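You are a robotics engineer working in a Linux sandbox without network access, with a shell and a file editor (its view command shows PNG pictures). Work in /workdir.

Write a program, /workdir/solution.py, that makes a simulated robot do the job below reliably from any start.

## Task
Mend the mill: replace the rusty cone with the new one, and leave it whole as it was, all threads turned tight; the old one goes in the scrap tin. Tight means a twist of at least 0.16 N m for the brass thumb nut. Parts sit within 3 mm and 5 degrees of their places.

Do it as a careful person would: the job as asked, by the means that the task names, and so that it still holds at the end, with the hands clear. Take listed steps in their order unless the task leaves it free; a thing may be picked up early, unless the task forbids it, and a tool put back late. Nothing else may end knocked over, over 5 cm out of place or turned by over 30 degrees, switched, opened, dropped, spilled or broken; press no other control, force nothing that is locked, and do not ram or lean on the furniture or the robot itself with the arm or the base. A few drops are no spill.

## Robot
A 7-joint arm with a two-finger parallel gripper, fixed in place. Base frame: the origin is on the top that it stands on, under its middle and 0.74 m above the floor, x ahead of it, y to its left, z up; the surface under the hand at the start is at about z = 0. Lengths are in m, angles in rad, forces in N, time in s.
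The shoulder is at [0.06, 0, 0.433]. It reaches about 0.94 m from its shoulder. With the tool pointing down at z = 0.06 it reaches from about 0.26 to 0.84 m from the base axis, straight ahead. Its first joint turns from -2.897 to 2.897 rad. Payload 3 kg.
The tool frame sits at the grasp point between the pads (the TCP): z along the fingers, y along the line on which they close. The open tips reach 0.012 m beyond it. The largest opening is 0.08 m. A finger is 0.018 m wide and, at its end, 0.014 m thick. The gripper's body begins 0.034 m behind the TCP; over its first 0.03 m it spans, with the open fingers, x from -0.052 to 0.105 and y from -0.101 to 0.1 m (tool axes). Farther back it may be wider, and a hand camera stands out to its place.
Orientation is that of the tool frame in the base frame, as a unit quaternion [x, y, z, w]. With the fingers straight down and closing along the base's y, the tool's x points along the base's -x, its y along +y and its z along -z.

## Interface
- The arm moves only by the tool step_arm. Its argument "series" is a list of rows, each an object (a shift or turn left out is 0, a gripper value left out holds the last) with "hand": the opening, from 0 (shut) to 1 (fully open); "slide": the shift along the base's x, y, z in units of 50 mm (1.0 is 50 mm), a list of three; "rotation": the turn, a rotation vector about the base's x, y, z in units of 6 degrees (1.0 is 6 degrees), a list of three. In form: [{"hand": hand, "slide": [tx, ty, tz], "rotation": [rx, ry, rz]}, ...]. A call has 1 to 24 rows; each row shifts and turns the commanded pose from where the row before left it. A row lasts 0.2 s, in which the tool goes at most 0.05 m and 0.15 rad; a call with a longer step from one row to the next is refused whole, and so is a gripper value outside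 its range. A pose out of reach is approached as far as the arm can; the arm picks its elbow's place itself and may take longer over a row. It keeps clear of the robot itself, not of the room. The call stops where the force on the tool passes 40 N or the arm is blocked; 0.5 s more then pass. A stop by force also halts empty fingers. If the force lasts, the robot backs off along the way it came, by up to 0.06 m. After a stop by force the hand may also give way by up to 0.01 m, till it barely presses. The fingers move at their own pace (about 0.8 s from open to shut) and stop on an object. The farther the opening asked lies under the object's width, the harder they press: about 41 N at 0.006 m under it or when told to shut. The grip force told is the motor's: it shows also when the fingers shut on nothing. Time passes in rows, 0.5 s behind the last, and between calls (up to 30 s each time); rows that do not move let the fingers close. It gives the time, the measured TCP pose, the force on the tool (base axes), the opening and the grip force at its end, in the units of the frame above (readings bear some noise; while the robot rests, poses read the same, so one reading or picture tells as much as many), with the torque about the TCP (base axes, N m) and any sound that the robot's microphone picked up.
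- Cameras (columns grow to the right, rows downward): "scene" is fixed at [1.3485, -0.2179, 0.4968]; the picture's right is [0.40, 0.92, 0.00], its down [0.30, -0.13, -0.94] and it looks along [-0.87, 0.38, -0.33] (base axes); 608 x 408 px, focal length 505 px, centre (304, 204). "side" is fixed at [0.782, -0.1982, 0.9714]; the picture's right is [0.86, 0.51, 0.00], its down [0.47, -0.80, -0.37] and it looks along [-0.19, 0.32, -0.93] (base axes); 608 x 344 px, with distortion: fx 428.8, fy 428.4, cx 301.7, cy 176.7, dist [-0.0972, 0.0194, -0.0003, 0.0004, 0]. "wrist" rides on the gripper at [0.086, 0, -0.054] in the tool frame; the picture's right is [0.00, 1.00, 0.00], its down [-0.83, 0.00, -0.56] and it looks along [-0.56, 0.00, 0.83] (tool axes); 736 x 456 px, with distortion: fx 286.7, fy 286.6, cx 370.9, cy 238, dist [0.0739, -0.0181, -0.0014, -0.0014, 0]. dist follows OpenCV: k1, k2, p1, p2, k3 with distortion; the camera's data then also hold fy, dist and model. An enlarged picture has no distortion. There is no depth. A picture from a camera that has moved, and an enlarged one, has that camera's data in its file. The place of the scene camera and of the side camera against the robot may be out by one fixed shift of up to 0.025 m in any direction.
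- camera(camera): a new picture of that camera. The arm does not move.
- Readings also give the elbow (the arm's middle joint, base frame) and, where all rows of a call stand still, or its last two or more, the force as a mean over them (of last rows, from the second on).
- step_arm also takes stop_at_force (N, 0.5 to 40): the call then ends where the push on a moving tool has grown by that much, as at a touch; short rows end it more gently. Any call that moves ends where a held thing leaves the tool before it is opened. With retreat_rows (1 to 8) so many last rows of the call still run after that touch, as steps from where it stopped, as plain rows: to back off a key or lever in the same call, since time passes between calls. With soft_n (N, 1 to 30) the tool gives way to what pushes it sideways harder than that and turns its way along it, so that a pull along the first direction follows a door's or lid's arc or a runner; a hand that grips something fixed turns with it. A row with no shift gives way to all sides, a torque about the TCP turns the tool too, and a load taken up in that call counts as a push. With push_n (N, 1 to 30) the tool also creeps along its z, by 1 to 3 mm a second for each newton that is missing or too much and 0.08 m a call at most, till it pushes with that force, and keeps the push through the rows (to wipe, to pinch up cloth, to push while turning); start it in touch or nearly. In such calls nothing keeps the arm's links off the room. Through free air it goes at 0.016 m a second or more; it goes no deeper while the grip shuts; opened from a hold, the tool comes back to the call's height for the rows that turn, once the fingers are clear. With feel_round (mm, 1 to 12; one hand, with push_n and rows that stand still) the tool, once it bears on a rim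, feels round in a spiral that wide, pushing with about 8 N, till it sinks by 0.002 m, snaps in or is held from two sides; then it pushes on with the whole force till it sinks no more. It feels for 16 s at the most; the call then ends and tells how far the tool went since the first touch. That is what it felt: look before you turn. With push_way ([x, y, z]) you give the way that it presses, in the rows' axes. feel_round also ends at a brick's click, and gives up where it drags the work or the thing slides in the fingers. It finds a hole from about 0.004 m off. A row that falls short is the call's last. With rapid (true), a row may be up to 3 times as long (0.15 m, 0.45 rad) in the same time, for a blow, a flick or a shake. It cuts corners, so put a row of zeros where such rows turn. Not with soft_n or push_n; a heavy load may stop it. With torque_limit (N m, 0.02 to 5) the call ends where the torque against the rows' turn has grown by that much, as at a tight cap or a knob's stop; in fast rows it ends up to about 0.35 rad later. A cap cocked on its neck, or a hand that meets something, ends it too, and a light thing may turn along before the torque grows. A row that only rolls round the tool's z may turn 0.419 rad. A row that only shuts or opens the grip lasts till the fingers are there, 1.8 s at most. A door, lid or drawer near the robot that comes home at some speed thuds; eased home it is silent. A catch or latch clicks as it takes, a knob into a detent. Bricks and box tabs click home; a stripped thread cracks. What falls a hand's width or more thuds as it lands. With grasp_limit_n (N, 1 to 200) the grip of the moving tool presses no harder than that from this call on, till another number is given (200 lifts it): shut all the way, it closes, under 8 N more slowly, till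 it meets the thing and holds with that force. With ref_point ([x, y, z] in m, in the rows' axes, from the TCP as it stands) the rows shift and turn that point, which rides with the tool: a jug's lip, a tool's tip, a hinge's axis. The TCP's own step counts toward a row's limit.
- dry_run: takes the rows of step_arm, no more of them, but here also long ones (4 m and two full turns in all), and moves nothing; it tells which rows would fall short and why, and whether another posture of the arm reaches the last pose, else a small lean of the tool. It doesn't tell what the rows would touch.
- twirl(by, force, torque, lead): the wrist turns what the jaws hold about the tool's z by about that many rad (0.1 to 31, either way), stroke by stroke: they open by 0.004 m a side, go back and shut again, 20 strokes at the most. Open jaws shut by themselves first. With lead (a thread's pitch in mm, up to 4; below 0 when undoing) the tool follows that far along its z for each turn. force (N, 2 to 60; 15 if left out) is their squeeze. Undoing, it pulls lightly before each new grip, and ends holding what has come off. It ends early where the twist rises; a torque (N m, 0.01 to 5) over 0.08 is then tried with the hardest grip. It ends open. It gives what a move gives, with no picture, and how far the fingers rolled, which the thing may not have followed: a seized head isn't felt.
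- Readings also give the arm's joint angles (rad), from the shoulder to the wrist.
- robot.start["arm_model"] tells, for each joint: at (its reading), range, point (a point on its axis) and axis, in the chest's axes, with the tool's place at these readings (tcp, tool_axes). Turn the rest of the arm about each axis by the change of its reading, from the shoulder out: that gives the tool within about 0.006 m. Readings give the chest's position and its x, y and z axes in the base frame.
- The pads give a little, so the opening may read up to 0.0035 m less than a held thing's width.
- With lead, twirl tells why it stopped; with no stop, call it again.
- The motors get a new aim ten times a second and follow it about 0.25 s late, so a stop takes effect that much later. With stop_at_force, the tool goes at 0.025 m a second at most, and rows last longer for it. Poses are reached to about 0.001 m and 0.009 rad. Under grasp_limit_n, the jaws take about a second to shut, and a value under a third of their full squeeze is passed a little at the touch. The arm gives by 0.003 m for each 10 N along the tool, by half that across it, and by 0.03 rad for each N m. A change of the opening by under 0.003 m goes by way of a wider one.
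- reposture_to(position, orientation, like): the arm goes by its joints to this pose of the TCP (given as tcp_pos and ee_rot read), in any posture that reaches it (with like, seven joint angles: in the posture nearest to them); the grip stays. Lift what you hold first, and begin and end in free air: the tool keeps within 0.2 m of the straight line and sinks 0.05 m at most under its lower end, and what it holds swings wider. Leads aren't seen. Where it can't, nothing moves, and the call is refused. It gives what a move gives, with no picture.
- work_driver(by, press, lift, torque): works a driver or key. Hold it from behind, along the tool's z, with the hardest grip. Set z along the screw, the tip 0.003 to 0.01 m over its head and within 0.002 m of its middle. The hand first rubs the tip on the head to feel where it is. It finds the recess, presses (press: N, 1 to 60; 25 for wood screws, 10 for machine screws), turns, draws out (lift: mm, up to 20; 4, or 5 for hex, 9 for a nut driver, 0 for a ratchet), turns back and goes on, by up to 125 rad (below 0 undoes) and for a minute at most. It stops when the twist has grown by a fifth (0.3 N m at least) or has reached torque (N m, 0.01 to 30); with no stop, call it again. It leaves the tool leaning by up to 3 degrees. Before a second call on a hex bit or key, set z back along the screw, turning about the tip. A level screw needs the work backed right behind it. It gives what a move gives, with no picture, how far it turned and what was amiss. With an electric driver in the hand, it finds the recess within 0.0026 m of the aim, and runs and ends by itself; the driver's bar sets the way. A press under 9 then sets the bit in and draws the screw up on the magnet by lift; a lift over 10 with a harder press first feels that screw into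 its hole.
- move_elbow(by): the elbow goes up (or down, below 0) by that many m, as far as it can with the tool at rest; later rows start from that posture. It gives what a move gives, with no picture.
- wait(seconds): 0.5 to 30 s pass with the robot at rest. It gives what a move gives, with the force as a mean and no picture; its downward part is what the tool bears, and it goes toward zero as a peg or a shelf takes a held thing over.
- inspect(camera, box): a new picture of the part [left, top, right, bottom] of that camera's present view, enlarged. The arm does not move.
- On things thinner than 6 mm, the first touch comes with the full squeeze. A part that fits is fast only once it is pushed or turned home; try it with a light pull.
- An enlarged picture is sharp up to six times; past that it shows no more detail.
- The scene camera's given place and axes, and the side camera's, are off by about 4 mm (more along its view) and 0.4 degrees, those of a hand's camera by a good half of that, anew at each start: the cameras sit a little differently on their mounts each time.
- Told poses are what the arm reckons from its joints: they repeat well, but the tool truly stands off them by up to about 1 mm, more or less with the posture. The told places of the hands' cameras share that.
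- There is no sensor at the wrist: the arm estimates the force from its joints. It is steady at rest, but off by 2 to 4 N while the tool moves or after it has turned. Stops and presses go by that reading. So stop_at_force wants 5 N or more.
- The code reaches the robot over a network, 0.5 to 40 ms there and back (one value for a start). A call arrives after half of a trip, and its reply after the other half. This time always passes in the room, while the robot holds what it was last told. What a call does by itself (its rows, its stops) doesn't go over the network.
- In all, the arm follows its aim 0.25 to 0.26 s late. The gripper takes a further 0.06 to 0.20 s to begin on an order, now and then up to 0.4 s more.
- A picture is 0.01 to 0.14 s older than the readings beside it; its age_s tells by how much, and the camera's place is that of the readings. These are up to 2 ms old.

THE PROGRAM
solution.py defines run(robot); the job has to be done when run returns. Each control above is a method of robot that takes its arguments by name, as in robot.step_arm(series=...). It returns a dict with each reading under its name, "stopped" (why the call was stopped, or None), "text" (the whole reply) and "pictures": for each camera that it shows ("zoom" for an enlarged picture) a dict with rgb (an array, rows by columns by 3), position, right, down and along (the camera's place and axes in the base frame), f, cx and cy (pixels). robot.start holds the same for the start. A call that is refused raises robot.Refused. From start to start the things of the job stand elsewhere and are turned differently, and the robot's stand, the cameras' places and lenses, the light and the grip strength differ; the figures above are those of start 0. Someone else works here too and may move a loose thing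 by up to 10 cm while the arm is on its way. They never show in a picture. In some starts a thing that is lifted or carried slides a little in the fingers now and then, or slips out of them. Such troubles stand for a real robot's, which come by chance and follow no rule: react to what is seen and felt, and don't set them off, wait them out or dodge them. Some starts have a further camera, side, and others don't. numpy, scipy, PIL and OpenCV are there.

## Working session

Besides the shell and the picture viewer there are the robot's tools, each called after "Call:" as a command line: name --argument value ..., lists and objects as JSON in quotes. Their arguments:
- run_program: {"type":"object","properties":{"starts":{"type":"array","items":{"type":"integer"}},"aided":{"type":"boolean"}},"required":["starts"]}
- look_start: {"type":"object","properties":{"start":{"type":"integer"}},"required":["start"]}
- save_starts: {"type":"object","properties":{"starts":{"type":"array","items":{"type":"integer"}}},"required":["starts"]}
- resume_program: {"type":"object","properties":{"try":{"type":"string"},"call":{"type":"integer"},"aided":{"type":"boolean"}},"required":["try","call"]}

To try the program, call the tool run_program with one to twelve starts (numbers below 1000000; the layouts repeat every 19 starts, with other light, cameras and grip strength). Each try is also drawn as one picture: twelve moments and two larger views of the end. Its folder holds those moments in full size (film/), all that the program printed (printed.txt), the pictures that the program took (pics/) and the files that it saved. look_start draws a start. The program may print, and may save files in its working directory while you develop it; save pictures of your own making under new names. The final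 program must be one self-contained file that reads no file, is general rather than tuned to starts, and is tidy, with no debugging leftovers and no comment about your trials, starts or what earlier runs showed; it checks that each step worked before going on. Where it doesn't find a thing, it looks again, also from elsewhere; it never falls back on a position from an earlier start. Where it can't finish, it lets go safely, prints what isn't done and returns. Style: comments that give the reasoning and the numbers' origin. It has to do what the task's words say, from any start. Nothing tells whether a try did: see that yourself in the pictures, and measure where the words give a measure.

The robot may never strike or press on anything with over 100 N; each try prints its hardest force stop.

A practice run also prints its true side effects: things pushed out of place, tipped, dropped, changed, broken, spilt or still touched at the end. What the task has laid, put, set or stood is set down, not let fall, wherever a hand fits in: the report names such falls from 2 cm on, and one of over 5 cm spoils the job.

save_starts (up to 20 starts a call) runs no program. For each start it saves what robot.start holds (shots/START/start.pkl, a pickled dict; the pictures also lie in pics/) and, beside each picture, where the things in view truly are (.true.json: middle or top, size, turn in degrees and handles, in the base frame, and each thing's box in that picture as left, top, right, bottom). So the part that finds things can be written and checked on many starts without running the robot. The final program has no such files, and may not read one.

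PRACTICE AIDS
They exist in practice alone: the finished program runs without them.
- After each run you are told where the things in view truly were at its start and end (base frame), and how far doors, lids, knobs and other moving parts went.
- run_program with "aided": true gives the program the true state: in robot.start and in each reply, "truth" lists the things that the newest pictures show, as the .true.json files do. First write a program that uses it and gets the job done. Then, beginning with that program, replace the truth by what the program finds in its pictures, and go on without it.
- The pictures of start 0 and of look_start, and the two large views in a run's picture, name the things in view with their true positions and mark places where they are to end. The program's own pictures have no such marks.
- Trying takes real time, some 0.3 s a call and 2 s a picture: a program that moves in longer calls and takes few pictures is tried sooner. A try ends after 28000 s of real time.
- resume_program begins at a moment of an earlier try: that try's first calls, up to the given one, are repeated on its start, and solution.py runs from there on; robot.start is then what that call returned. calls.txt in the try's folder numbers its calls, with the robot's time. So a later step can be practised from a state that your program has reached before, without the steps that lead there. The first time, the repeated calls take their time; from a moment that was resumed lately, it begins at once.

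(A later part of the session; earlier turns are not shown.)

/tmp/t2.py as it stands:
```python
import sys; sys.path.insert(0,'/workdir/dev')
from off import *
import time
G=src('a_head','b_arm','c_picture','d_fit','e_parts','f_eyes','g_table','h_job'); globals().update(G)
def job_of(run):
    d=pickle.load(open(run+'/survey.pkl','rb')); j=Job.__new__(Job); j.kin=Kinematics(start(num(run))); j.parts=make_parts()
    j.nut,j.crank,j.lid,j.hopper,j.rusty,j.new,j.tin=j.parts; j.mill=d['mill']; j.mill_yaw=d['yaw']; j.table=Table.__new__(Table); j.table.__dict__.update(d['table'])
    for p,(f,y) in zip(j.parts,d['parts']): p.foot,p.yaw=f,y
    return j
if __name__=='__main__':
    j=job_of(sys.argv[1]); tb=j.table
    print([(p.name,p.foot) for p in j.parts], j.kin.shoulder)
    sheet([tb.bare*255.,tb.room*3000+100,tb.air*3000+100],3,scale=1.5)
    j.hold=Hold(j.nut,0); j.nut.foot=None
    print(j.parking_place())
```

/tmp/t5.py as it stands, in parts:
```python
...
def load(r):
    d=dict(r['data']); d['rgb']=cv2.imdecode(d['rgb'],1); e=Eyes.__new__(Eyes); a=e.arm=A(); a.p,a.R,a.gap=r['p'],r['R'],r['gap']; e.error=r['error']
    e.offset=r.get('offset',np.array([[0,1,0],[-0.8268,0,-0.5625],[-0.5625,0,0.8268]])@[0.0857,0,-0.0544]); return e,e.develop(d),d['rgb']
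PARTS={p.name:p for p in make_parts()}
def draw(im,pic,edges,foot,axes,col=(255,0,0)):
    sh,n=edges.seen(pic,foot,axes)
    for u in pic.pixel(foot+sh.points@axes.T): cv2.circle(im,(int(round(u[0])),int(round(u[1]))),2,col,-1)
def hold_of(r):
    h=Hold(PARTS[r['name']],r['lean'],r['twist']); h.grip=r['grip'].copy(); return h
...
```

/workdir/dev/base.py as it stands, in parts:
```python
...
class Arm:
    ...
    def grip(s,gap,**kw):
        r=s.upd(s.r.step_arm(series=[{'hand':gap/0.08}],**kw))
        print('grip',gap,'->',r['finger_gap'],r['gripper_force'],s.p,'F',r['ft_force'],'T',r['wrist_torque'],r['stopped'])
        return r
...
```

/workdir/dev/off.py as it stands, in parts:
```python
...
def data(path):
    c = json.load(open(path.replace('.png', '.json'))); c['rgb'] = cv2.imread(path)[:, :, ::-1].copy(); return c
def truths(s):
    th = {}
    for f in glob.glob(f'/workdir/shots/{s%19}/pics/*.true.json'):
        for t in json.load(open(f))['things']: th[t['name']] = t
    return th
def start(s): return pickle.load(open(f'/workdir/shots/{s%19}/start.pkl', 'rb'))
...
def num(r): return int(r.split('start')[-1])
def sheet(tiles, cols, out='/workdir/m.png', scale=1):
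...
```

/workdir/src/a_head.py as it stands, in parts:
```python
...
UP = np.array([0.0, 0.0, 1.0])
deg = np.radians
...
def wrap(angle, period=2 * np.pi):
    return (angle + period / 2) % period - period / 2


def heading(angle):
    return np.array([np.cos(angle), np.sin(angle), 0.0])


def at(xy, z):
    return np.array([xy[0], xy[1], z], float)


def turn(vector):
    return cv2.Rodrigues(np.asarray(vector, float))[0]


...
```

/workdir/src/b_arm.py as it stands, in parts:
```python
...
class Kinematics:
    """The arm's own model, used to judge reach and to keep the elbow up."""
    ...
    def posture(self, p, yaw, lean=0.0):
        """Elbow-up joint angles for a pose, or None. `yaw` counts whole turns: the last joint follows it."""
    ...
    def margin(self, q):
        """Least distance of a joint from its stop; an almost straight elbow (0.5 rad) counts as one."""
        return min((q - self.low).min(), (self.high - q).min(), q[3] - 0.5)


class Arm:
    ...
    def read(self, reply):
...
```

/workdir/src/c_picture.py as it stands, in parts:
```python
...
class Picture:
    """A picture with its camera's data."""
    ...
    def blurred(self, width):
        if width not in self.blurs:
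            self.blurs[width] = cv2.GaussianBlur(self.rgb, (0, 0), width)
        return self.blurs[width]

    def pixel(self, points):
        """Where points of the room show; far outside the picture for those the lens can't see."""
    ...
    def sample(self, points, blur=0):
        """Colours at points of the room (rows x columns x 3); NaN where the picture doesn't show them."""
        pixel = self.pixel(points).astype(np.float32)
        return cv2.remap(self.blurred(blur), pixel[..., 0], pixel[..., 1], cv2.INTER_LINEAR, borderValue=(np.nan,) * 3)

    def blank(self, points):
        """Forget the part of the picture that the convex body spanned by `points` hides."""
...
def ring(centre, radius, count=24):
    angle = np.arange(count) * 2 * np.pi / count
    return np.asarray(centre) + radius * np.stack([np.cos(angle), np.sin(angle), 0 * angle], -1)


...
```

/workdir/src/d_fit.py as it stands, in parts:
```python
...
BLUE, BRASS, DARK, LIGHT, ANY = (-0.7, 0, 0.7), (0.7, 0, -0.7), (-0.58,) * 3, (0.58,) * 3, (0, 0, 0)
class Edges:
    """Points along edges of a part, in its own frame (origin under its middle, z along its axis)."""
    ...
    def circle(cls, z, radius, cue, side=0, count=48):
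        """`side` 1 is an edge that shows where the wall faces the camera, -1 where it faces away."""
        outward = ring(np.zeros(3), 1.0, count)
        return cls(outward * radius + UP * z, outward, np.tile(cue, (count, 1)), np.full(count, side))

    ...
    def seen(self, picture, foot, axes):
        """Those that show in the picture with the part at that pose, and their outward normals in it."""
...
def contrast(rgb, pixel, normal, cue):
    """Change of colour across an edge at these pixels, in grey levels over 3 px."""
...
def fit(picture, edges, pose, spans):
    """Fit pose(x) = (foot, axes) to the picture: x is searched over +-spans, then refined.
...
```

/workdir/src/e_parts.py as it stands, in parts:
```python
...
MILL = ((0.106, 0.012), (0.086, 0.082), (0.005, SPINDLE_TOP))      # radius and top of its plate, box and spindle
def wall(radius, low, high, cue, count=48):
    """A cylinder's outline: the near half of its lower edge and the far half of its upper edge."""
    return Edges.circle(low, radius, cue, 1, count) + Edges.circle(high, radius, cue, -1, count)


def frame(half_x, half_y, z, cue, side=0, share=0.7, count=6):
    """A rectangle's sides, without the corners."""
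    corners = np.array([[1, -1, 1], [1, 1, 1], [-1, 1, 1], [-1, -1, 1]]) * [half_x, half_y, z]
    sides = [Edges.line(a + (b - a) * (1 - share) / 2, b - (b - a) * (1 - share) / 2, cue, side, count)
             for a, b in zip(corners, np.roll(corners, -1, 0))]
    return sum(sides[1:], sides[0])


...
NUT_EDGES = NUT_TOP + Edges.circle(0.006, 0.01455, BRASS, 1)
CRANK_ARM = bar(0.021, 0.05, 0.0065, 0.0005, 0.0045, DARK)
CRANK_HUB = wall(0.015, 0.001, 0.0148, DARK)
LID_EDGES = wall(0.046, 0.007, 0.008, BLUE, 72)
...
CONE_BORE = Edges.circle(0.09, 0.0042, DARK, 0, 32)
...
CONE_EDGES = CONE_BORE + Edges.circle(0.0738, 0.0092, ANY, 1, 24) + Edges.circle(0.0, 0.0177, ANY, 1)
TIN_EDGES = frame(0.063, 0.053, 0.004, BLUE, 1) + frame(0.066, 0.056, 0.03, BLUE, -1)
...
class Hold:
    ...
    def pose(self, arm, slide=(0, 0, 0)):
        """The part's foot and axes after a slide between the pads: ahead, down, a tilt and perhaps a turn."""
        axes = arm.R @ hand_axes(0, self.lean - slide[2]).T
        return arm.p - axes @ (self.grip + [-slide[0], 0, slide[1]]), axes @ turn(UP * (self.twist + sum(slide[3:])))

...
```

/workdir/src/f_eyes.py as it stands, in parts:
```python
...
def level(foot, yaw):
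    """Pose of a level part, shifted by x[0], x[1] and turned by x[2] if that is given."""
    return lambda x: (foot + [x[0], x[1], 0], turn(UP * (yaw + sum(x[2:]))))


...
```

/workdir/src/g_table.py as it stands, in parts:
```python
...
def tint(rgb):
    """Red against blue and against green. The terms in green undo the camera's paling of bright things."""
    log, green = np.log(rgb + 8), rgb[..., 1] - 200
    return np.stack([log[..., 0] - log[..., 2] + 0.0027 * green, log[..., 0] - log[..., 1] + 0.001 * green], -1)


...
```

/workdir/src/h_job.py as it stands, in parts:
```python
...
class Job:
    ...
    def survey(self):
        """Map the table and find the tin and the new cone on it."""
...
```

```bash
cd /workdir && cat > /tmp/t7.py <<'E'
import sys; sys.path.insert(0,'/tmp')
from t2 import *
tiles=[]
for r in sorted(glob.glob('/workdir/runs/027_*'),key=num):
    j=job_of(r); tb=j.table
    im=np.dstack([tb.bare*120+(tb.air>0)*60+tb.top*40]*3).astype(np.uint8).copy()
    def px(p): return tuple(int(v) for v in np.round((np.array(p[:2])-tb.cells[0,0,:2])/tb.STEP)[::-1])
    cv2.circle(im,px(j.mill),21,(255,0,0),1); cv2.circle(im,px(j.new.foot),4,(0,160,0),-1); cv2.circle(im,px(j.tin.foot),14,(0,0,255),1); cv2.circle(im,px([0,0]),6,(255,0,255),-1)
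    cv2.circle(im,px(j.kin.shoulder),60,(255,0,255),1); cv2.circle(im,px(j.kin.shoulder),160,(255,0,255),1)
    im=im[::-1,::-1].copy(); cv2.putText(im,str(num(r)),(3,14),0,0.5,(255,255,0),1); tiles.append(im)
sheet(tiles,4,scale=1.3)
E
python /tmp/t7.py
```

```text
(no output)
```

View /workdir/m.png

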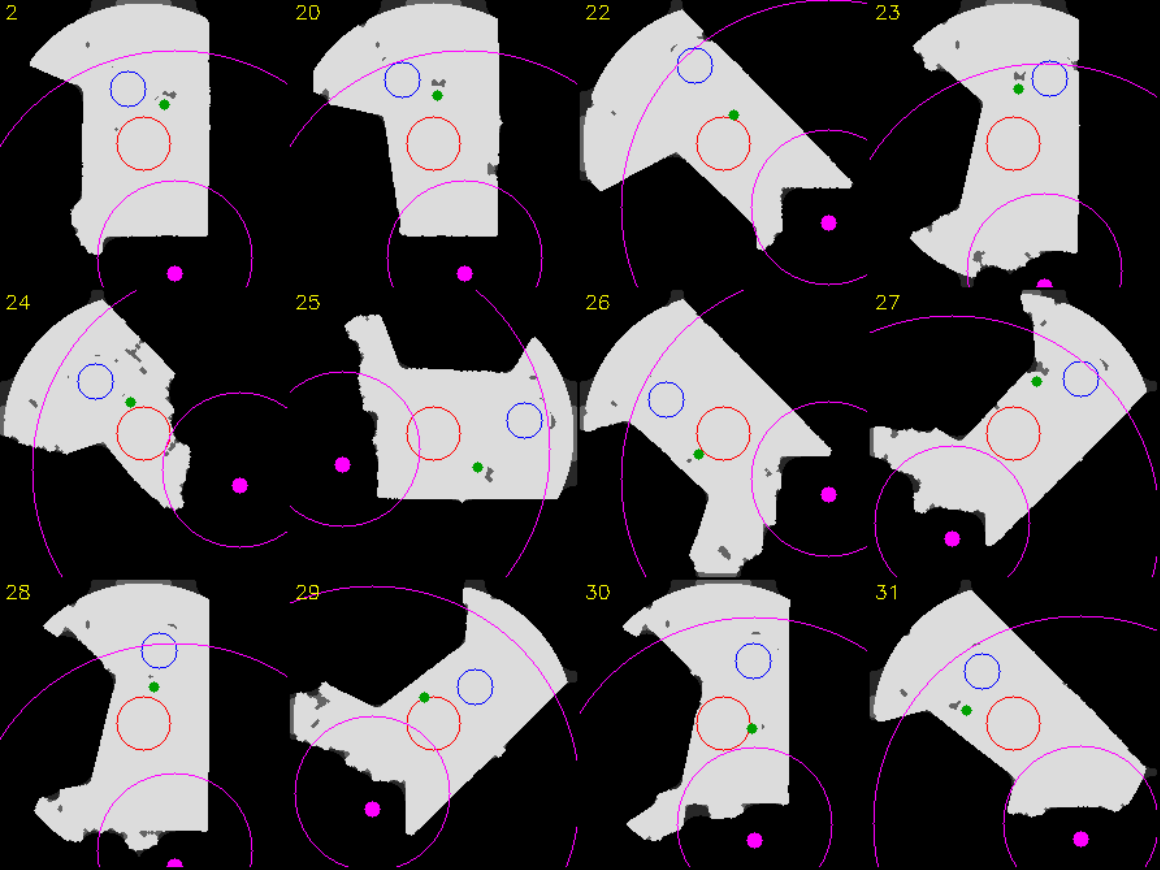

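```bash
cd /workdir && cat > /tmp/t8.py <<'E'
import sys; sys.path.insert(0,'/tmp')
from t2 import *
k=Kinematics(start(0))
for z in (0.015,0.1,0.2,0.24,0.28,0.35):
    print(z,[ (round(k.margin(q),2) if (q:=k.posture(np.array([0.06+r,0,z]),0.8)) is not None else None) for r in (0.2,0.24,0.28,0.32,0.36,0.4,0.5,0.6,0.7,0.75,0.8)])
print(k.low,k.high)
for s in range(19):
    th=truths(s); st_=start(s); k=Kinematics(st_); m=np.array(th['brass thumb nut']['centre']); y=deg(th['mill crank']['yaw']); Rm=turn([0,0,-y])
    f=lambda p:np.round((Rm@(at(p,0)-at(m,0)))[:2],2)
    L=th.get('poppy mill leaflet')
    print(s,'yaw',round(np.degrees(y)),'base',f([0,0]),'sh',f(k.shoulder),'cone',f(th['new cone']['centre']),'tin',f(th['scrap']['top']),'leaf',(f(L['centre']),round(L['yaw']-np.degrees(y))) if L else None, [c for c in st_['pictures']])
E
python /tmp/t8.py; ls runs/027_start24/pics | head -20
```

```text
0.015 [None, None, np.float64(0.14), np.float64(0.26), np.float64(0.37), np.float64(0.46), np.float64(0.7), np.float64(0.79), np.float64(0.58), np.float64(0.39), None]
0.1 [None, None, None, np.float64(0.16), np.float64(0.27), np.float64(0.39), np.float64(0.7), np.float64(1.01), np.float64(0.78), np.float64(0.62), None]
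0.2 [None, None, None, None, np.float64(0.19), np.float64(0.31), np.float64(0.64), np.float64(1.01), np.float64(0.98), np.float64(0.77), np.float64(0.25)]
0.24 [None, None, None, None, np.float64(0.18), np.float64(0.31), np.float64(0.64), np.float64(1.0), np.float64(1.05), np.float64(0.77), np.float64(0.25)]
0.28 [None, None, None, None, np.float64(0.2), np.float64(0.32), np.float64(0.65), np.float64(1.02), np.float64(1.07), np.float64(0.76), np.float64(0.21)]
0.35 [None, None, None, np.float64(0.16), np.float64(0.27), np.float64(0.38), np.float64(0.7), np.float64(1.06), np.float64(1.01), np.float64(0.69), None]
[-2.8623 -1.7279 -2.8623  0.1047 -2.8623 -0.576  -3.6477] [2.8623 1.7279 2.8623 3.0369 2.8623 3.1241 2.0769]
0 yaw 0 base [-0.55 -0.12] sh [-0.49 -0.12] cone [ 0.16 -0.04] tin [0.24 0.07] leaf None ['scene', 'wrist', 'side']
1 yaw 0 base [-0.5  -0.12] sh [-0.44 -0.12] cone [ 0.19 -0.02] tin [0.25 0.12] leaf (array([-0.12,  0.26]), 8) ['scene', 'wrist', 'side']
2 yaw 0 base [-0.5  -0.12] sh [-0.44 -0.12] cone [ 0.15 -0.08] tin [0.21 0.06] leaf (array([-0.  ,  0.34]), -1) ['scene', 'wrist', 'side']
3 yaw 45 base [-0.5  -0.07] sh [-0.46 -0.11] cone [ 0.05 -0.11] tin [ 0.29 -0.13] leaf None ['scene', 'wrist', 'side']
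4 yaw 0 base [-0.55 -0.12] sh [-0.49 -0.12] cone [ 0.21 -0.02] tin [ 0.25 -0.14] leaf None ['scene', 'wrist', 'side']
5 yaw 45 base [-0.4  -0.12] sh [-0.36 -0.16] cone [ 0.12 -0.05] tin [ 0.27 -0.01] leaf None ['scene', 'wrist', 'side']
6 yaw -90 base [-0.35 -0.12] sh [-0.35 -0.06] cone [ 0.17 -0.13] tin [0.36 0.05] leaf (array([0.09, 0.35]), -2) ['scene', 'wrist', 'side']
7 yaw 45 base [-0.45 -0.12] sh [-0.41 -0.16] cone [0.01 0.12] tin [0.25 0.06] leaf None ['scene', 'wrist', 'side']
8 yaw -45 base [-0.45 -0.12] sh [-0.41 -0.08] cone [0.21 0.08] tin [ 0.34 -0.04] leaf None ['scene', 'wrist', 'side']
9 yaw 0 base [-0.55 -0.12] sh [-0.49 -0.12] cone [ 0.14 -0.04] tin [ 0.28 -0.06] leaf None ['scene', 'wrist', 'side']
10 yaw -45 base [-0.4  -0.07] sh [-0.36 -0.03] cone [0.05 0.09] tin [ 0.21 -0.02] leaf None ['scene', 'wrist', 'side']
11 yaw 0 base [-0.45 -0.12] sh [-0.39 -0.12] cone [-0.02 -0.11] tin [ 0.25 -0.11] leaf None ['scene', 'wrist', 'side']
12 yaw 45 base [-0.5   0.13] sh [-0.46  0.09] cone [0.16 0.09] tin [ 0.23 -0.06] leaf (array([0.05, 0.27]), 7) ['scene', 'wrist', 'side']
13 yaw 45 base [-0.4  -0.12] sh [-0.36 -0.16] cone [ 0.06 -0.15] tin [ 0.19 -0.  ] leaf None ['scene', 'wrist', 'side']
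14 yaw 45 base [-0.5  -0.07] sh [-0.46 -0.11] cone [0.15 0.03] tin [0.3  0.02] leaf None ['scene', 'wrist', 'side']
15 yaw 45 base [-0.5   0.03] sh [-0.46 -0.01] cone [ 0.05 -0.14] tin [ 0.21 -0.03] leaf (array([-0.11,  0.28]), -16) ['scene', 'wrist', 'side']
16 yaw 45 base [-0.5   0.03] sh [-0.46 -0.01] cone [0.19 0.12] tin [ 0.24 -0.01] leaf (array([0.12, 0.3 ]), 11) ['scene', 'wrist', 'side']
17 yaw 45 base [-0.55 -0.07] sh [-0.51 -0.11] cone [ 0.15 -0.07] tin [0.33 0.07] leaf None ['scene', 'wrist', 'side']
18 yaw 45 base [-0.5  -0.12] sh [-0.46 -0.16] cone [0.13 0.06] tin [ 0.25 -0.05] leaf (array([0.05, 0.22]), 7) ['scene', 'wrist', 'side']
000_scene.json
000_scene.png
000_side.json
000_side.png
000_wrist.json
000_wrist.png
001_wrist.json
001_wrist.png
004_wrist.json
004_wrist.png
006_wrist.json
006_wrist.png
009_wrist.json
009_wrist.png
014_zoom.json
014_zoom.png
016_zoom.json
016_zoom.png
018_zoom.json
018_zoom.png
```

```bash
cd /workdir && cat /tmp/t5.py; cat > /tmp/t9.py <<'E'
import sys; sys.path.insert(0,'/tmp')
from t5 import *
tiles=[]
for r in sorted(glob.glob('/workdir/runs/027_*'),key=num):
    for rec in pickle.load(open(r+'/rec.pkl','rb')):
        if rec['kind']=='check' and rec['name']=='tin':
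            pic=load(rec); t=rec['truth']; foot=at(t['top'],0); ax=turn(UP*deg(t['yaw']))
            im=np.nan_to_num(pic.rgb).astype(np.uint8).copy()
            shown,n=TIN_EDGES.seen(pic,foot,ax)
            for p in pic.pixel(foot+shown.points@ax.T): cv2.circle(im,tuple(int(v) for v in p),3,(255,0,0),-1)
            tiles.append(im)
sheet(tiles[:9],3,scale=0.55)
E
python /tmp/t9.py
```

```text
import sys; sys.path.insert(0,'/workdir/dev')
from off import *
globals().update(src('a_head','b_arm','c_picture','d_fit','e_parts','f_eyes','g_table'))
class A: pass
def load(r):
    d=dict(r['data']); d['rgb']=cv2.imdecode(d['rgb'],1); e=Eyes.__new__(Eyes); a=e.arm=A(); a.p,a.R,a.gap=r['p'],r['R'],r['gap']; e.error=r['error']
    e.offset=r.get('offset',np.array([[0,1,0],[-0.8268,0,-0.5625],[-0.5625,0,0.8268]])@[0.0857,0,-0.0544]); return e,e.develop(d),d['rgb']
PARTS={p.name:p for p in make_parts()}
def draw(im,pic,edges,foot,axes,col=(255,0,0)):
    sh,n=edges.seen(pic,foot,axes)
    for u in pic.pixel(foot+sh.points@axes.T): cv2.circle(im,(int(round(u[0])),int(round(u[1]))),2,col,-1)
def hold_of(r):
    h=Hold(PARTS[r['name']],r['lean'],r['twist']); h.grip=r['grip'].copy(); return h
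if __name__=='__main__':
    R=pickle.load(open(sys.argv[1]+'/rec.pkl','rb')); tiles=[]; seen=set()
    for r in R[::-1]:
        if r['kind']!='slide' or (r['name'],r['p'][2]>0.17) in seen: continue
        if r['p'][2]<0.17: continue
        seen.add((r['name'],r['p'][2]>0.17))
        e,pic,im=load(r); im=im.copy(); im[np.isnan(pic.rgb[...,0])]//=2; h=hold_of(r); draw(im,pic,h.part.edges,*h.pose(e.arm)); tiles.append(im)
    sheet(tiles,3,scale=0.8)Traceback (most recent call last):
  File "/tmp/t9.py", line 8, in <module>
    im=np.nan_to_num(pic.rgb).astype(np.uint8).copy()
                     ^^^^^^^
AttributeError: 'tuple' object has no attribute 'rgb'
```

View /workdir/m.png

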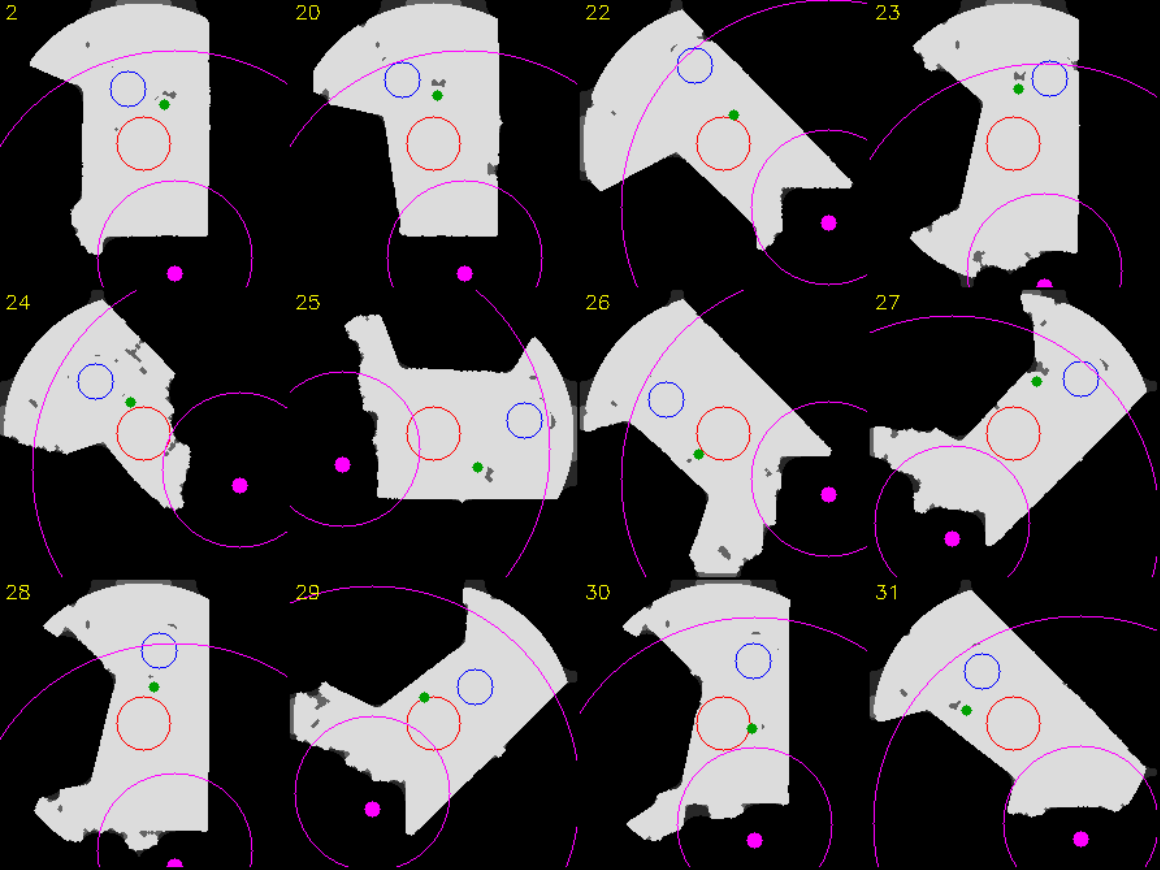

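```bash
cd /workdir && sed -i 's/pic=load(rec)/pic=load(rec)[1]/' /tmp/t9.py && python /tmp/t9.py && echo ok
```

```text
ok
```

View /workdir/m.png

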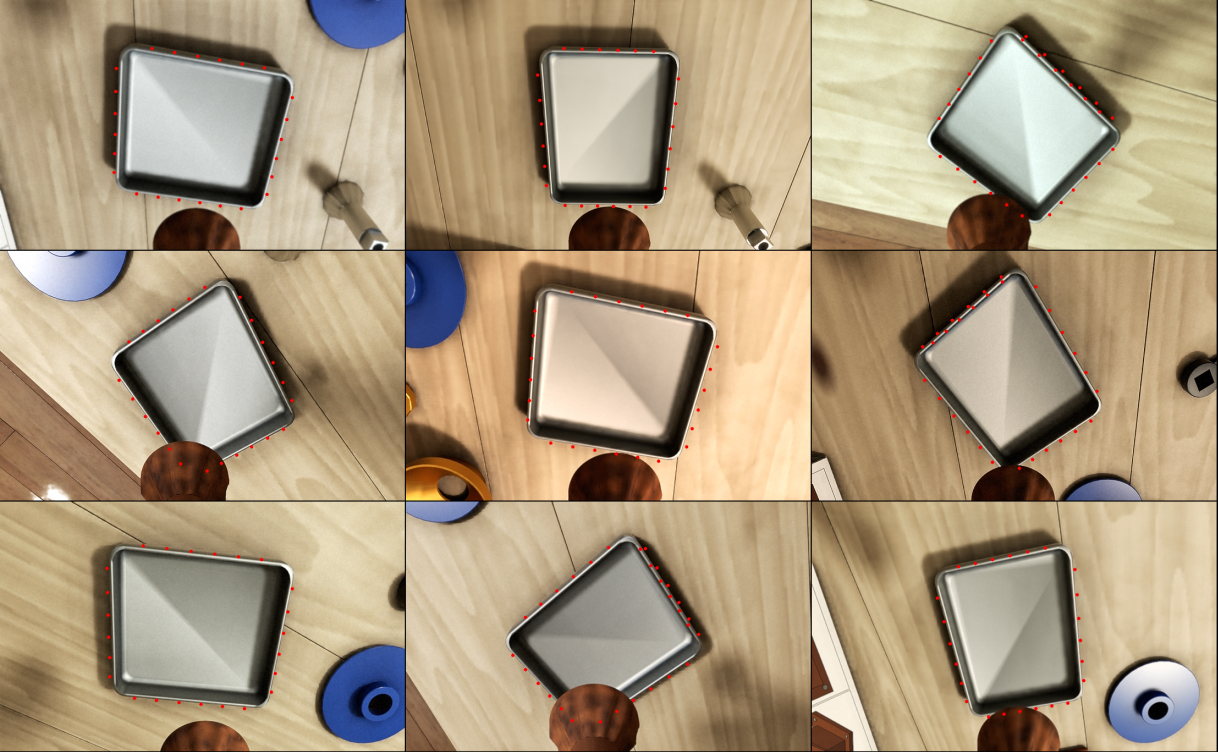

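```bash
cd /workdir && cat > /tmp/t9.py <<'E'
import sys; sys.path.insert(0,'/tmp')
from t5 import *
tiles=[]
for r in sorted(glob.glob('/workdir/runs/027_*'),key=num):
    for rec in pickle.load(open(r+'/rec.pkl','rb')):
        if rec['kind']=='check' and rec['name'] in('nut','hopper','crank') and 0.1<rec['out'][2]<(0.7 if rec['name']!='nut' else 0.6):
            e,pic,im=load(rec); t=rec['truth']; f,y,s=rec['out']; im=im.copy()
            draw(im,pic,PARTS[rec['name']].edges,f,turn(UP*y)); cv2.putText(im,'%d %.2f'%(num(r),s),(5,30),0,1,(255,0,0),2)
            tiles.append(im)
sheet(tiles[:12],3,scale=0.55)
E
python /tmp/t9.py && echo ok
```

```text
ok
```

View /workdir/m.png

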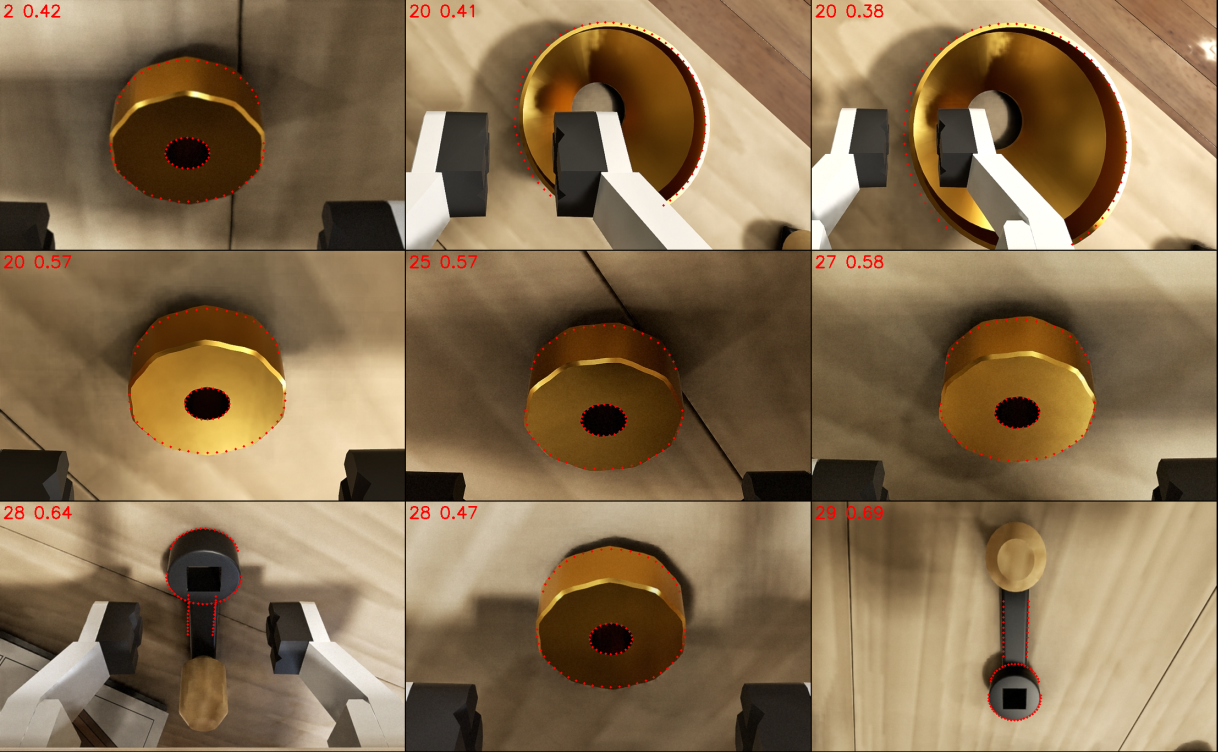

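```bash
cd /workdir && cat > /tmp/t10.py <<'E'
import sys; sys.path.insert(0,'/tmp')
from t5 import *
RECS=[(num(r),rec) for r in sorted(glob.glob('/workdir/runs/027_*'),key=num) for rec in pickle.load(open(r+'/rec.pkl','rb'))]
def tfoot(rec):
    t=rec['truth']; c=np.array(t.get('centre',t.get('top')),float); y=deg(t['yaw'])
    if rec['name']=='crank': c=c-0.035*heading(y)
    return at(c,0),y
if __name__=='__main__':
    # evidence for circles (z, r) of the hopper, by side
    zs=np.arange(0,0.052,0.001); rs=np.arange(0.008,0.048,0.00025); acc=np.zeros((2,len(zs),len(rs))); n=0
    for s,rec in RECS:
        if rec['kind']=='check' and rec['name']=='hopper' and rec['out'][2]>0.8:
            e,pic,im=load(rec); f=rec['out'][0]; n+=1
            for k,side in enumerate((1,-1)):
              for i,z in enumerate(zs):
                sh,nm=Edges.circle(z,0.03,ANY,side,72).seen(pic,f,np.eye(3))
                pts=f+UP*z+sh.outward[None]*rs[:,None,None]
                acc[k,i]+=np.clip(contrast(pic.blurred(1.0),pic.pixel(pts),nm,sh.cue),0,40).mean(1)
    acc/=n
    for k in range(2):
        a=acc[k]; pk=np.argwhere((a==ndimage.maximum_filter(a,(5,7)))&(a>17))
        print('side',(1,-1)[k],[(round(zs[i],4),round(rs[j],5),int(a[i,j])) for i,j in pk])
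    # tin
    zs=np.arange(0.0,0.034,0.002); ds=np.arange(-0.012,0.006,0.0005); acc=np.zeros((2,len(zs),len(ds))); n=0
    for s,rec in RECS:
        if rec['kind']=='check' and rec['name']=='tin':
            e,pic,im=load(rec); f,y=tfoot(rec); ax=turn(UP*y); n+=1
            for k,side in enumerate((1,-1)):
              for i,z in enumerate(zs):
                sh,nm=frame(0.065,0.055,z,ANY,side).seen(pic,f,ax)
                if len(nm)==0: continue
                pts=f+(sh.points[None]+sh.outward[None]*ds[:,None,None])@ax.T
                acc[k,i]+=np.clip(contrast(pic.blurred(1.0),pic.pixel(pts),nm,sh.cue),0,80).mean(1)
    acc/=n
    print(ds); print(acc[1,[2,13,14,15,16]].astype(int))
E
python /tmp/t10.py 2>&1 | sed 's/np.float64//g'
```

```text
side 1 [((0.018), (0.0435), 32), ((0.044), (0.044), 39), ((0.047), (0.04225), 40), ((0.048), (0.04225), 40), ((0.049), (0.04225), 40), ((0.05), (0.04225), 40)]
side -1 [((0.007), (0.015), 26), ((0.034), (0.04225), 35), ((0.046), (0.0425), 38), ((0.047), (0.044), 36)]
[-0.012  -0.0115 -0.011  -0.0105 -0.01   -0.0095 -0.009  -0.0085 -0.008  -0.0075 -0.007  -0.0065 -0.006  -0.0055 -0.005  -0.0045 -0.004  -0.0035 -0.003  -0.0025 -0.002  -0.0015 -0.001
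 -0.0005  0.      0.0005  0.001   0.0015  0.002   0.0025  0.003   0.0035  0.004   0.0045  0.005   0.0055]
[[21 21 21 21 20 20 20 22 24 26 29 34 39 42 45 44 41 39 39 34 30 27 22 23 25 26 24 24 26 33 34 31 30 30 26 26]
 [27 24 21 19 20 21 22 23 23 24 22 18 18 20 20 20 20 27 40 47 56 65 65 64 61 44 34 26 21 18 16 13 12 11 12 11]
 [23 19 16 17 20 21 22 22 23 22 19 17 19 20 21 21 25 41 55 59 64 62 63 58 45 34 27 22 17 15 12 11 11 10 11 10]
 [17 14 16 18 20 21 22 21 21 19 17 18 20 21 24 29 41 57 61 64 59 60 54 45 36 30 23 17 14 12 10 10 10 10 10 10]
 [13 14 17 19 20 21 21 20 18 17 17 19 22 28 35 44 54 61 61 56 55 50 46 38 32 24 17 14 12 10  9  9  9  9 10 11]]
```

```bash
cd /workdir && cat > /tmp/t11.py <<'E'
import sys; sys.path.insert(0,'/tmp')
from t10 import *
def capped(rec,point,cap):
    e,pic,im=load(rec); k=min(1,cap*1e3/(pic.focal[0]/np.linalg.norm(point-pic.position)))
    if k<1:
        pic.rgb=cv2.resize(pic.rgb,None,fx=k,fy=k,interpolation=cv2.INTER_AREA); pic.focal=pic.focal*k; pic.centre=(pic.centre+0.5)*k-0.5; pic.blurs={0:pic.rgb}; pic.size=np.array(pic.rgb.shape[1::-1])
    return e,pic
C=Edges.circle
H1=wall(0.044,0.032,0.047,BRASS,72); inner=C(0.047,0.0423,ANY,1,72)+C(0.034,0.0423,ANY,-1,72)+C(0.007,0.015,ANY,-1,24)
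V={'hopper':{'old':H1,'v2':H1+inner,'v3':C(0.047,0.044,ANY,0,72)+inner,'v4':C(0.047,0.044,BRASS,-1,72)+C(0.047,0.044,ANY,1,72)+inner},
 'tin':{'old':TIN_EDGES,'any':frame(0.0635,0.0535,0.029,ANY,0,count=10),'blue':frame(0.0635,0.0535,0.029,BLUE,0,count=10)},
 'nut':{'old':NUT_EDGES},'lid':{'old':LID_EDGES},'crank':{'old':CRANK_HUB+CRANK_ARM,'hole':CRANK_HUB+CRANK_ARM+frame(0.0062,0.0062,0.015,DARK,0)},'new cone':{'old':CONE_BORE}}
if __name__=='__main__':
  for name in sys.argv[1].split(','):
    for tag,edges in V[name].items():
      for cap in map(float,sys.argv[2].split(',')):
        out=[];neg=[]
        for s,rec in RECS:
            if rec['kind']!='check' or rec['name']!=name: continue
            f,y=tfoot(rec)
            if np.linalg.norm(f-at(rec['foot'],0))>0.02: continue
            e,pic=capped(rec,f+UP*0.02,cap); sp=[rec['span']]*2+[0.12]*(name in('tin','crank'))
            x,share=fit(pic,edges,level(at(rec['foot'],0),rec['yaw']),sp)
            out.append((np.linalg.norm((rec['foot'][:2]+x[:2]-f[:2]))*1e3,abs(np.degrees(wrap(rec['yaw']+x[2]-y,np.pi))) if len(x)>2 else 0,share))
            for a in (0,2,4): neg.append(fit(pic,edges,level(at(rec['foot'],0)+heading(a)*(0.025 if name in('nut','new cone') else 0.045),rec['yaw']),sp)[1])
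        o=np.array(out); print(name,tag,cap,'err med %.2f max %.2f yaw med %.1f max %.1f share min %.2f med %.2f neg max %.2f'%(np.median(o[:,0]),o[:,0].max(),np.median(o[:,1]),o[:,1].max(),o[:,2].min(),np.median(o[:,2]),max(neg)))
E
python /tmp/t11.py hopper,tin 9; python /tmp/t11.py "nut,crank,new cone" 3,4,6,20
```

```text
hopper old 9.0 err med 0.67 max 1.30 yaw med 0.0 max 0.0 share min 0.38 med 0.93 neg max 0.21
hopper v2 9.0 err med 0.64 max 1.46 yaw med 0.0 max 0.0 share min 0.68 med 0.89 neg max 0.25
hopper v3 9.0 err med 0.58 max 1.47 yaw med 0.0 max 0.0 share min 0.72 med 0.94 neg max 0.35
hopper v4 9.0 err med 0.59 max 1.45 yaw med 0.0 max 0.0 share min 0.71 med 0.90 neg max 0.32
tin old 9.0 err med 1.74 max 6.10 yaw med 0.2 max 0.8 share min 0.33 med 0.50 neg max 0.38
tin any 9.0 err med 0.81 max 14.02 yaw med 0.3 max 0.8 share min 0.72 med 1.00 neg max 0.62
tin blue 9.0 err med 2.27 max 2.67 yaw med 0.3 max 0.9 share min 0.35 med 0.50 neg max 0.40
nut old 3.0 err med 0.49 max 0.77 yaw med 0.0 max 0.0 share min 0.81 med 0.99 neg max 0.31
nut old 4.0 err med 0.49 max 0.79 yaw med 0.0 max 0.0 share min 0.75 med 0.97 neg max 0.25
nut old 6.0 err med 0.49 max 0.87 yaw med 0.0 max 0.0 share min 0.62 med 0.81 neg max 0.19
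nut old 20.0 err med 0.48 max 0.87 yaw med 0.0 max 0.0 share min 0.42 med 0.69 neg max 0.18
crank old 3.0 err med 0.45 max 1.63 yaw med 0.8 max 3.3 share min 0.65 med 0.78 neg max 0.47
crank old 4.0 err med 0.48 max 1.67 yaw med 0.5 max 3.8 share min 0.69 med 0.79 neg max 0.46
crank old 6.0 err med 0.48 max 1.67 yaw med 0.5 max 3.8 share min 0.64 med 0.78 neg max 0.44
crank old 20.0 err med 0.48 max 1.67 yaw med 0.5 max 3.8 share min 0.64 med 0.78 neg max 0.44
crank hole 3.0 err med 0.49 max 1.56 yaw med 0.8 max 3.3 share min 0.68 med 0.78 neg max 0.50
crank hole 4.0 err med 0.51 max 1.52 yaw med 1.6 max 3.9 share min 0.64 med 0.69 neg max 0.49
crank hole 6.0 err med 0.51 max 1.52 yaw med 0.7 max 3.9 share min 0.54 med 0.68 neg max 0.49
crank hole 20.0 err med 0.51 max 1.52 yaw med 0.7 max 3.9 share min 0.54 med 0.68 neg max 0.49
new cone old 3.0 err med 0.42 max 1.39 yaw med 0.0 max 0.0 share min 1.00 med 1.00 neg max 0.76
new cone old 4.0 err med 0.42 max 1.39 yaw med 0.0 max 0.0 share min 1.00 med 1.00 neg max 0.71
new cone old 6.0 err med 0.42 max 1.41 yaw med 0.0 max 0.0 share min 1.00 med 1.00 neg max 0.59
new cone old 20.0 err med 0.42 max 1.39 yaw med 0.0 max 0.0 share min 0.91 med 1.00 neg max 0.59
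```

```bash
cd /workdir && cat > /tmp/t12.py <<'E'
import sys; sys.path.insert(0,'/tmp')
import t11
from t11 import *
rim=frame(0.0635,0.0535,0.029,ANY,0,count=10)
V['tin']={'rim+blue':rim+frame(0.0635,0.0535,0.029,BLUE,0,count=10),'rim+in':rim+frame(0.0615,0.0515,0.029,ANY,0,count=10),'dark':frame(0.0635,0.0535,0.029,DARK,0,count=10),'rim+b2':rim+frame(0.064,0.054,0.029,BLUE,0,count=10),'brass':frame(0.064,0.054,0.029,(-0.9,0,0.4),0,count=10)}
sys.argv=['','tin','4']
exec(open('/tmp/t11.py').read().split("if __name__=='__main__':")[1].replace('\n  ','\n'))
E
python /tmp/t12.py; python - <<'E'
import sys; sys.path.insert(0,'/tmp')
from t10 import *
for r in sorted(glob.glob('/workdir/runs/027_*'),key=num):
    d=pickle.load(open(r+'/survey.pkl','rb')); th=truths(num(r)); print(num(r),'%.1f'%np.degrees(wrap(d['yaw']-deg(th['mill crank']['yaw']))),end='; ')
print()
for s,rec in RECS:
    if rec['kind']=='check' and rec['name']=='crank':
        f,y=tfoot(rec); print(s,round(rec['p'][2],3),'%.1f'%np.degrees(wrap(rec['out'][1]-y)),'rel hand %.0f'%np.degrees(wrap(y-np.arctan2(-rec['R'][0,1],rec['R'][1,1]))),rec['truth']['tilt'],rec['truth']['foot_top_z'])
E
```

```text
tin rim+blue 4.0 err med 1.26 max 2.23 yaw med 0.2 max 0.9 share min 0.54 med 0.60 neg max 0.35
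tin rim+in 4.0 err med 1.72 max 16.44 yaw med 0.3 max 0.9 share min 0.61 med 0.75 neg max 0.50
tin dark 4.0 err med 3.58 max 6.54 yaw med 0.3 max 0.8 share min 0.38 med 0.53 neg max 0.42
tin rim+b2 4.0 err med 0.91 max 2.69 yaw med 0.2 max 0.8 share min 0.51 med 0.66 neg max 0.35
tin brass 4.0 err med 2.44 max 3.27 yaw med 0.2 max 0.8 share min 0.72 med 0.75 neg max 0.47
2 0.0; 20 0.0; 22 0.0; 23 0.0; 24 -1.0; 25 0.0; 26 0.0; 27 0.0; 28 0.0; 29 0.0; 30 -1.0; 31 0.0; 
2 0.114 3.8 rel hand -1 0 [0.0, 0.038]
2 0.044 3.1 rel hand -4 0 [0.0, 0.038]
20 0.114 -0.2 rel hand 0 0 [0.0, 0.038]
20 0.044 0.0 rel hand 0 0 [0.0, 0.038]
25 0.114 -0.4 rel hand -0 0 [0.0, 0.038]
25 0.044 2.6 rel hand 0 0 [0.0, 0.038]
27 0.114 -0.6 rel hand 0 0 [0.0, 0.038]
27 0.044 -0.3 rel hand 1 0 [0.0, 0.038]
28 0.114 0.1 rel hand 1 0 [0.0, 0.038]
28 0.044 -2.4 rel hand 0 0 [0.0, 0.038]
29 0.114 -0.7 rel hand -180 0 [0.0, 0.038]
29 0.044 -0.2 rel hand -180 0 [0.0, 0.038]
```

```bash
cd /workdir && cat > /tmp/t13.py <<'E'
import sys; sys.path.insert(0,'/tmp')
from t11 import *
HALF={'nut':0.008,'lid':0.0115,'hopper':0.0237,'rusty cone':0.045,'new cone':0.045}
E={'nut':NUT_EDGES,'lid':LID_EDGES,'hopper':H1+inner,'rusty cone':CONE_EDGES,'new cone':CONE_EDGES,'crank':CRANK_HUB+CRANK_ARM}
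for name in E:
    rows=[]
    for s,rec in RECS:
        if rec['kind']!='slide' or rec['name']!=name: continue
        h=hold_of(rec); t=rec['truth']
        if name=='hopper': h.grip[0]+=0.0018
        e,pic=capped(rec,rec['p'],4); foot,ax=h.pose(e.arm)
        if name=='crank':
            x,share=fit(pic,E[name],lambda x:h.pose(e.arm,[0,x[0],x[1],x[2]]),[0.008,0.15,0.1])
            f2,a2=h.pose(e.arm,[0,*x]); c=f2+a2@[0.035,0,0.019]
            rows.append((s,rec['p'][2],x[0]*1e3,np.degrees(x[1]),t['tilt'],np.degrees(wrap(np.arctan2(a2[1,0],a2[0,0])-deg(t['yaw']))),(c[2]-t['centre'][2])*1e3,share))
        else:
            x,share=fit(pic,E[name],lambda x:(foot-UP*(x[0]+0.005),ax),[0.009])
            true=foot[2]+HALF[name]-t['centre'][2]
            rows.append((s,rec['p'][2],true*1e3,(x[0]+0.005-true)*1e3,share))
    r=np.array(rows)
    if name=='crank': print(np.round(r,1)[::2]); print(np.round(r[np.abs(r[:,3])>3],1))
    else:
        print(name,len(r),'err mean %.2f sd %.2f max %.2f share min %.2f med %.2f'%(r[:,3].mean(),r[:,3].std(),np.abs(r[:,3]).max(),r[:,4].min(),np.median(r[:,4])))
        print(np.round(r[(np.abs(r[:,3])>1.5)|(r[:,2]>2)],2))
E
python /tmp/t13.py
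```

```text
nut 24 err mean -0.12 sd 0.31 max 0.68 share min 0.57 med 0.73
[[23.    0.28  2.6   0.64  0.6 ]
 [28.    0.22  2.    0.06  0.82]]
lid 35 err mean -0.08 sd 0.47 max 1.15 share min 0.50 med 0.80
[[ 2.    0.28  5.   -0.76  0.98]
 [22.    0.28  5.1  -0.71  0.95]]
hopper 32 err mean 0.85 sd 2.74 max 15.28 share min 0.23 med 0.65
[[20.    0.28  0.06 -1.55  0.43]
 [20.    0.05  0.42 15.28  0.27]
 [23.    0.05 -0.19  2.15  0.82]
 [25.    0.05 -0.02  1.62  0.77]
 [29.    0.05 -0.48  1.6   0.51]]
rusty cone 18 err mean 0.82 sd 1.24 max 4.03 share min 0.18 med 0.39
[[ 2.    0.17 -0.2   1.55  0.4 ]
 [ 2.    0.29  2.2   1.57  0.18]
 [22.    0.17 -0.2   1.52  0.41]
 [22.    0.29  5.1  -0.83  0.26]
 [24.    0.17 -0.1   3.25  0.27]
 [24.    0.29  4.3   0.03  0.44]
 [28.    0.17 -0.4   4.03  0.29]]
new cone 17 err mean 0.35 sd 1.66 max 6.86 share min 0.45 med 0.64
[[22.    0.09  0.2   6.86  0.45]
 [22.    0.29  3.9  -0.41  0.47]]
[[  2.    0.2   0.9  -8.7   3.    0.4   4.    0.6]
 [  2.    0.   -0.3  -1.2   0.    2.6   0.9   0.7]
 [ 20.    0.2   0.9  -7.7   3.    0.4   3.7   0.6]
 [ 20.    0.    0.1  -1.5   0.    2.8   0.9   0.7]
 [ 22.    0.2   1.7  -9.3   3.   -0.6   4.3   0.6]
 [ 23.    0.2   1.7 -10.    3.    0.3   4.4   0.5]
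 [ 24.    0.2   1.   -7.5   3.   -0.8   3.7   0.6]
 [ 25.    0.2   1.   -8.1   3.    0.    4.    0.6]
 [ 25.    0.    0.4  -2.1   0.    1.7   0.8   0.7]
 [ 26.    0.2   1.8 -10.2   3.    0.2   4.2   0.5]
 [ 27.    0.2   1.2  -8.    3.    0.2   3.7   0.5]
 [ 27.    0.    0.7  -3.6   0.    0.2   1.4   0.7]
 [ 28.    0.2   1.9  -7.4   3.    0.5   2.6   0.5]
 [ 28.    0.    0.2  -0.7   0.    0.8  -0.1   0.7]
 [ 29.    0.2   1.8  -8.5   3.   -0.5   3.5   0.6]
 [ 29.    0.   -0.1   1.    0.    0.2   1.1   0.6]
 [ 30.    0.2   1.2  -7.7   3.   -0.7   3.9   0.6]
 [ 31.    0.2   1.1  -7.1   3.    0.2   3.6   0.7]]
[[  2.    0.2   0.9  -8.7   3.    0.4   4.    0.6]
 [ 20.    0.2   0.9  -7.7   3.    0.4   3.7   0.6]
 [ 22.    0.2   1.7  -9.3   3.   -0.6   4.3   0.6]
 [ 22.    0.3  -0.9   3.7   3.   -0.7  -0.6   0.6]
 [ 23.    0.2   1.7 -10.    3.    0.3   4.4   0.5]
 [ 24.    0.2   1.   -7.5   3.   -0.8   3.7   0.6]
 [ 24.    0.3  -1.5   3.9   2.   -0.2  -0.4   0.6]
 [ 25.    0.2   1.   -8.1   3.    0.    4.    0.6]
 [ 25.    0.3  -1.5   3.2   3.    2.    0.3   0.6]
 [ 25.    0.2  -0.2  -4.3   0.   -0.8   2.7   0.6]
 [ 26.    0.2   1.8 -10.2   3.    0.2   4.2   0.5]
 [ 27.    0.2   1.2  -8.    3.    0.2   3.7   0.5]
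 [ 27.    0.    0.7  -3.6   0.    0.2   1.4   0.7]
 [ 28.    0.2   1.9  -7.4   3.    0.5   2.6   0.5]
 [ 28.    0.3  -1.2   4.7   3.    0.3  -1.5   0.5]
 [ 28.    0.2  -0.5   5.6   4.   -0.3  -0.1   0.5]
 [ 29.    0.2   1.8  -8.5   3.   -0.5   3.5   0.6]
 [ 29.    0.2   1.8   7.7   0.   -0.7   3.3   0.4]
 [ 30.    0.2   1.2  -7.7   3.   -0.7   3.9   0.6]
 [ 31.    0.2   1.1  -7.1   3.    0.2   3.6   0.7]
 [ 31.    0.3  -1.4   4.2   3.    0.1  -0.6   0.6]]
```

```bash
cd /workdir && cat > /tmp/t14.py <<'E'
import sys; sys.path.insert(0,'/tmp')
from t2 import *
def survey_pics(r):
    fs=sorted(glob.glob(r+'/pics/*_wrist.png')); zs=sorted(glob.glob(r+'/pics/*_zoom.png'))
    first=int(zs[0].split('/')[-1][:3]); fs=[f for f in fs if int(f.split('/')[-1][:3])>first][:3]
    return [Picture(data(f)) for f in fs]
if __name__=='__main__':
  tiles=[]
  for r in sorted(glob.glob('/workdir/runs/027_*'),key=num):
    j=job_of(r); tb=j.table; red=0; seen=0; dark=0; rgb=0
    for pic in survey_pics(r):
        for radius, top in MILL: pic.blank(np.vstack([ring(j.mill, radius), ring(j.mill + UP * top, radius)]))
        c=pic.sample(tb.cells,1.0); t=tint(c); shown=np.isfinite(t[...,0]); off=t-np.median(t[shown&(tb.distance<0.22)],axis=0)
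        red=red+((off[...,1]>0.055)&(off[...,0]>-0.07)); seen=seen+shown; rgb=rgb+np.nan_to_num(c)
    floor=(seen>0)&(red>=0.6*seen)
    im=rgb/np.maximum(seen,1)[...,None]; im[floor]=im[floor]*0.5+[0,0,120]; im[tb.bare]=im[tb.bare]*0.5+[0,90,0]
    im=np.clip(im,0,255).astype(np.uint8)[::-1,::-1].copy(); cv2.putText(im,str(num(r)),(3,14),0,0.5,(255,255,0),1); tiles.append(im)
  sheet(tiles,4,scale=1.3)
E
python /tmp/t14.py && echo ok
```

```text
ok
```

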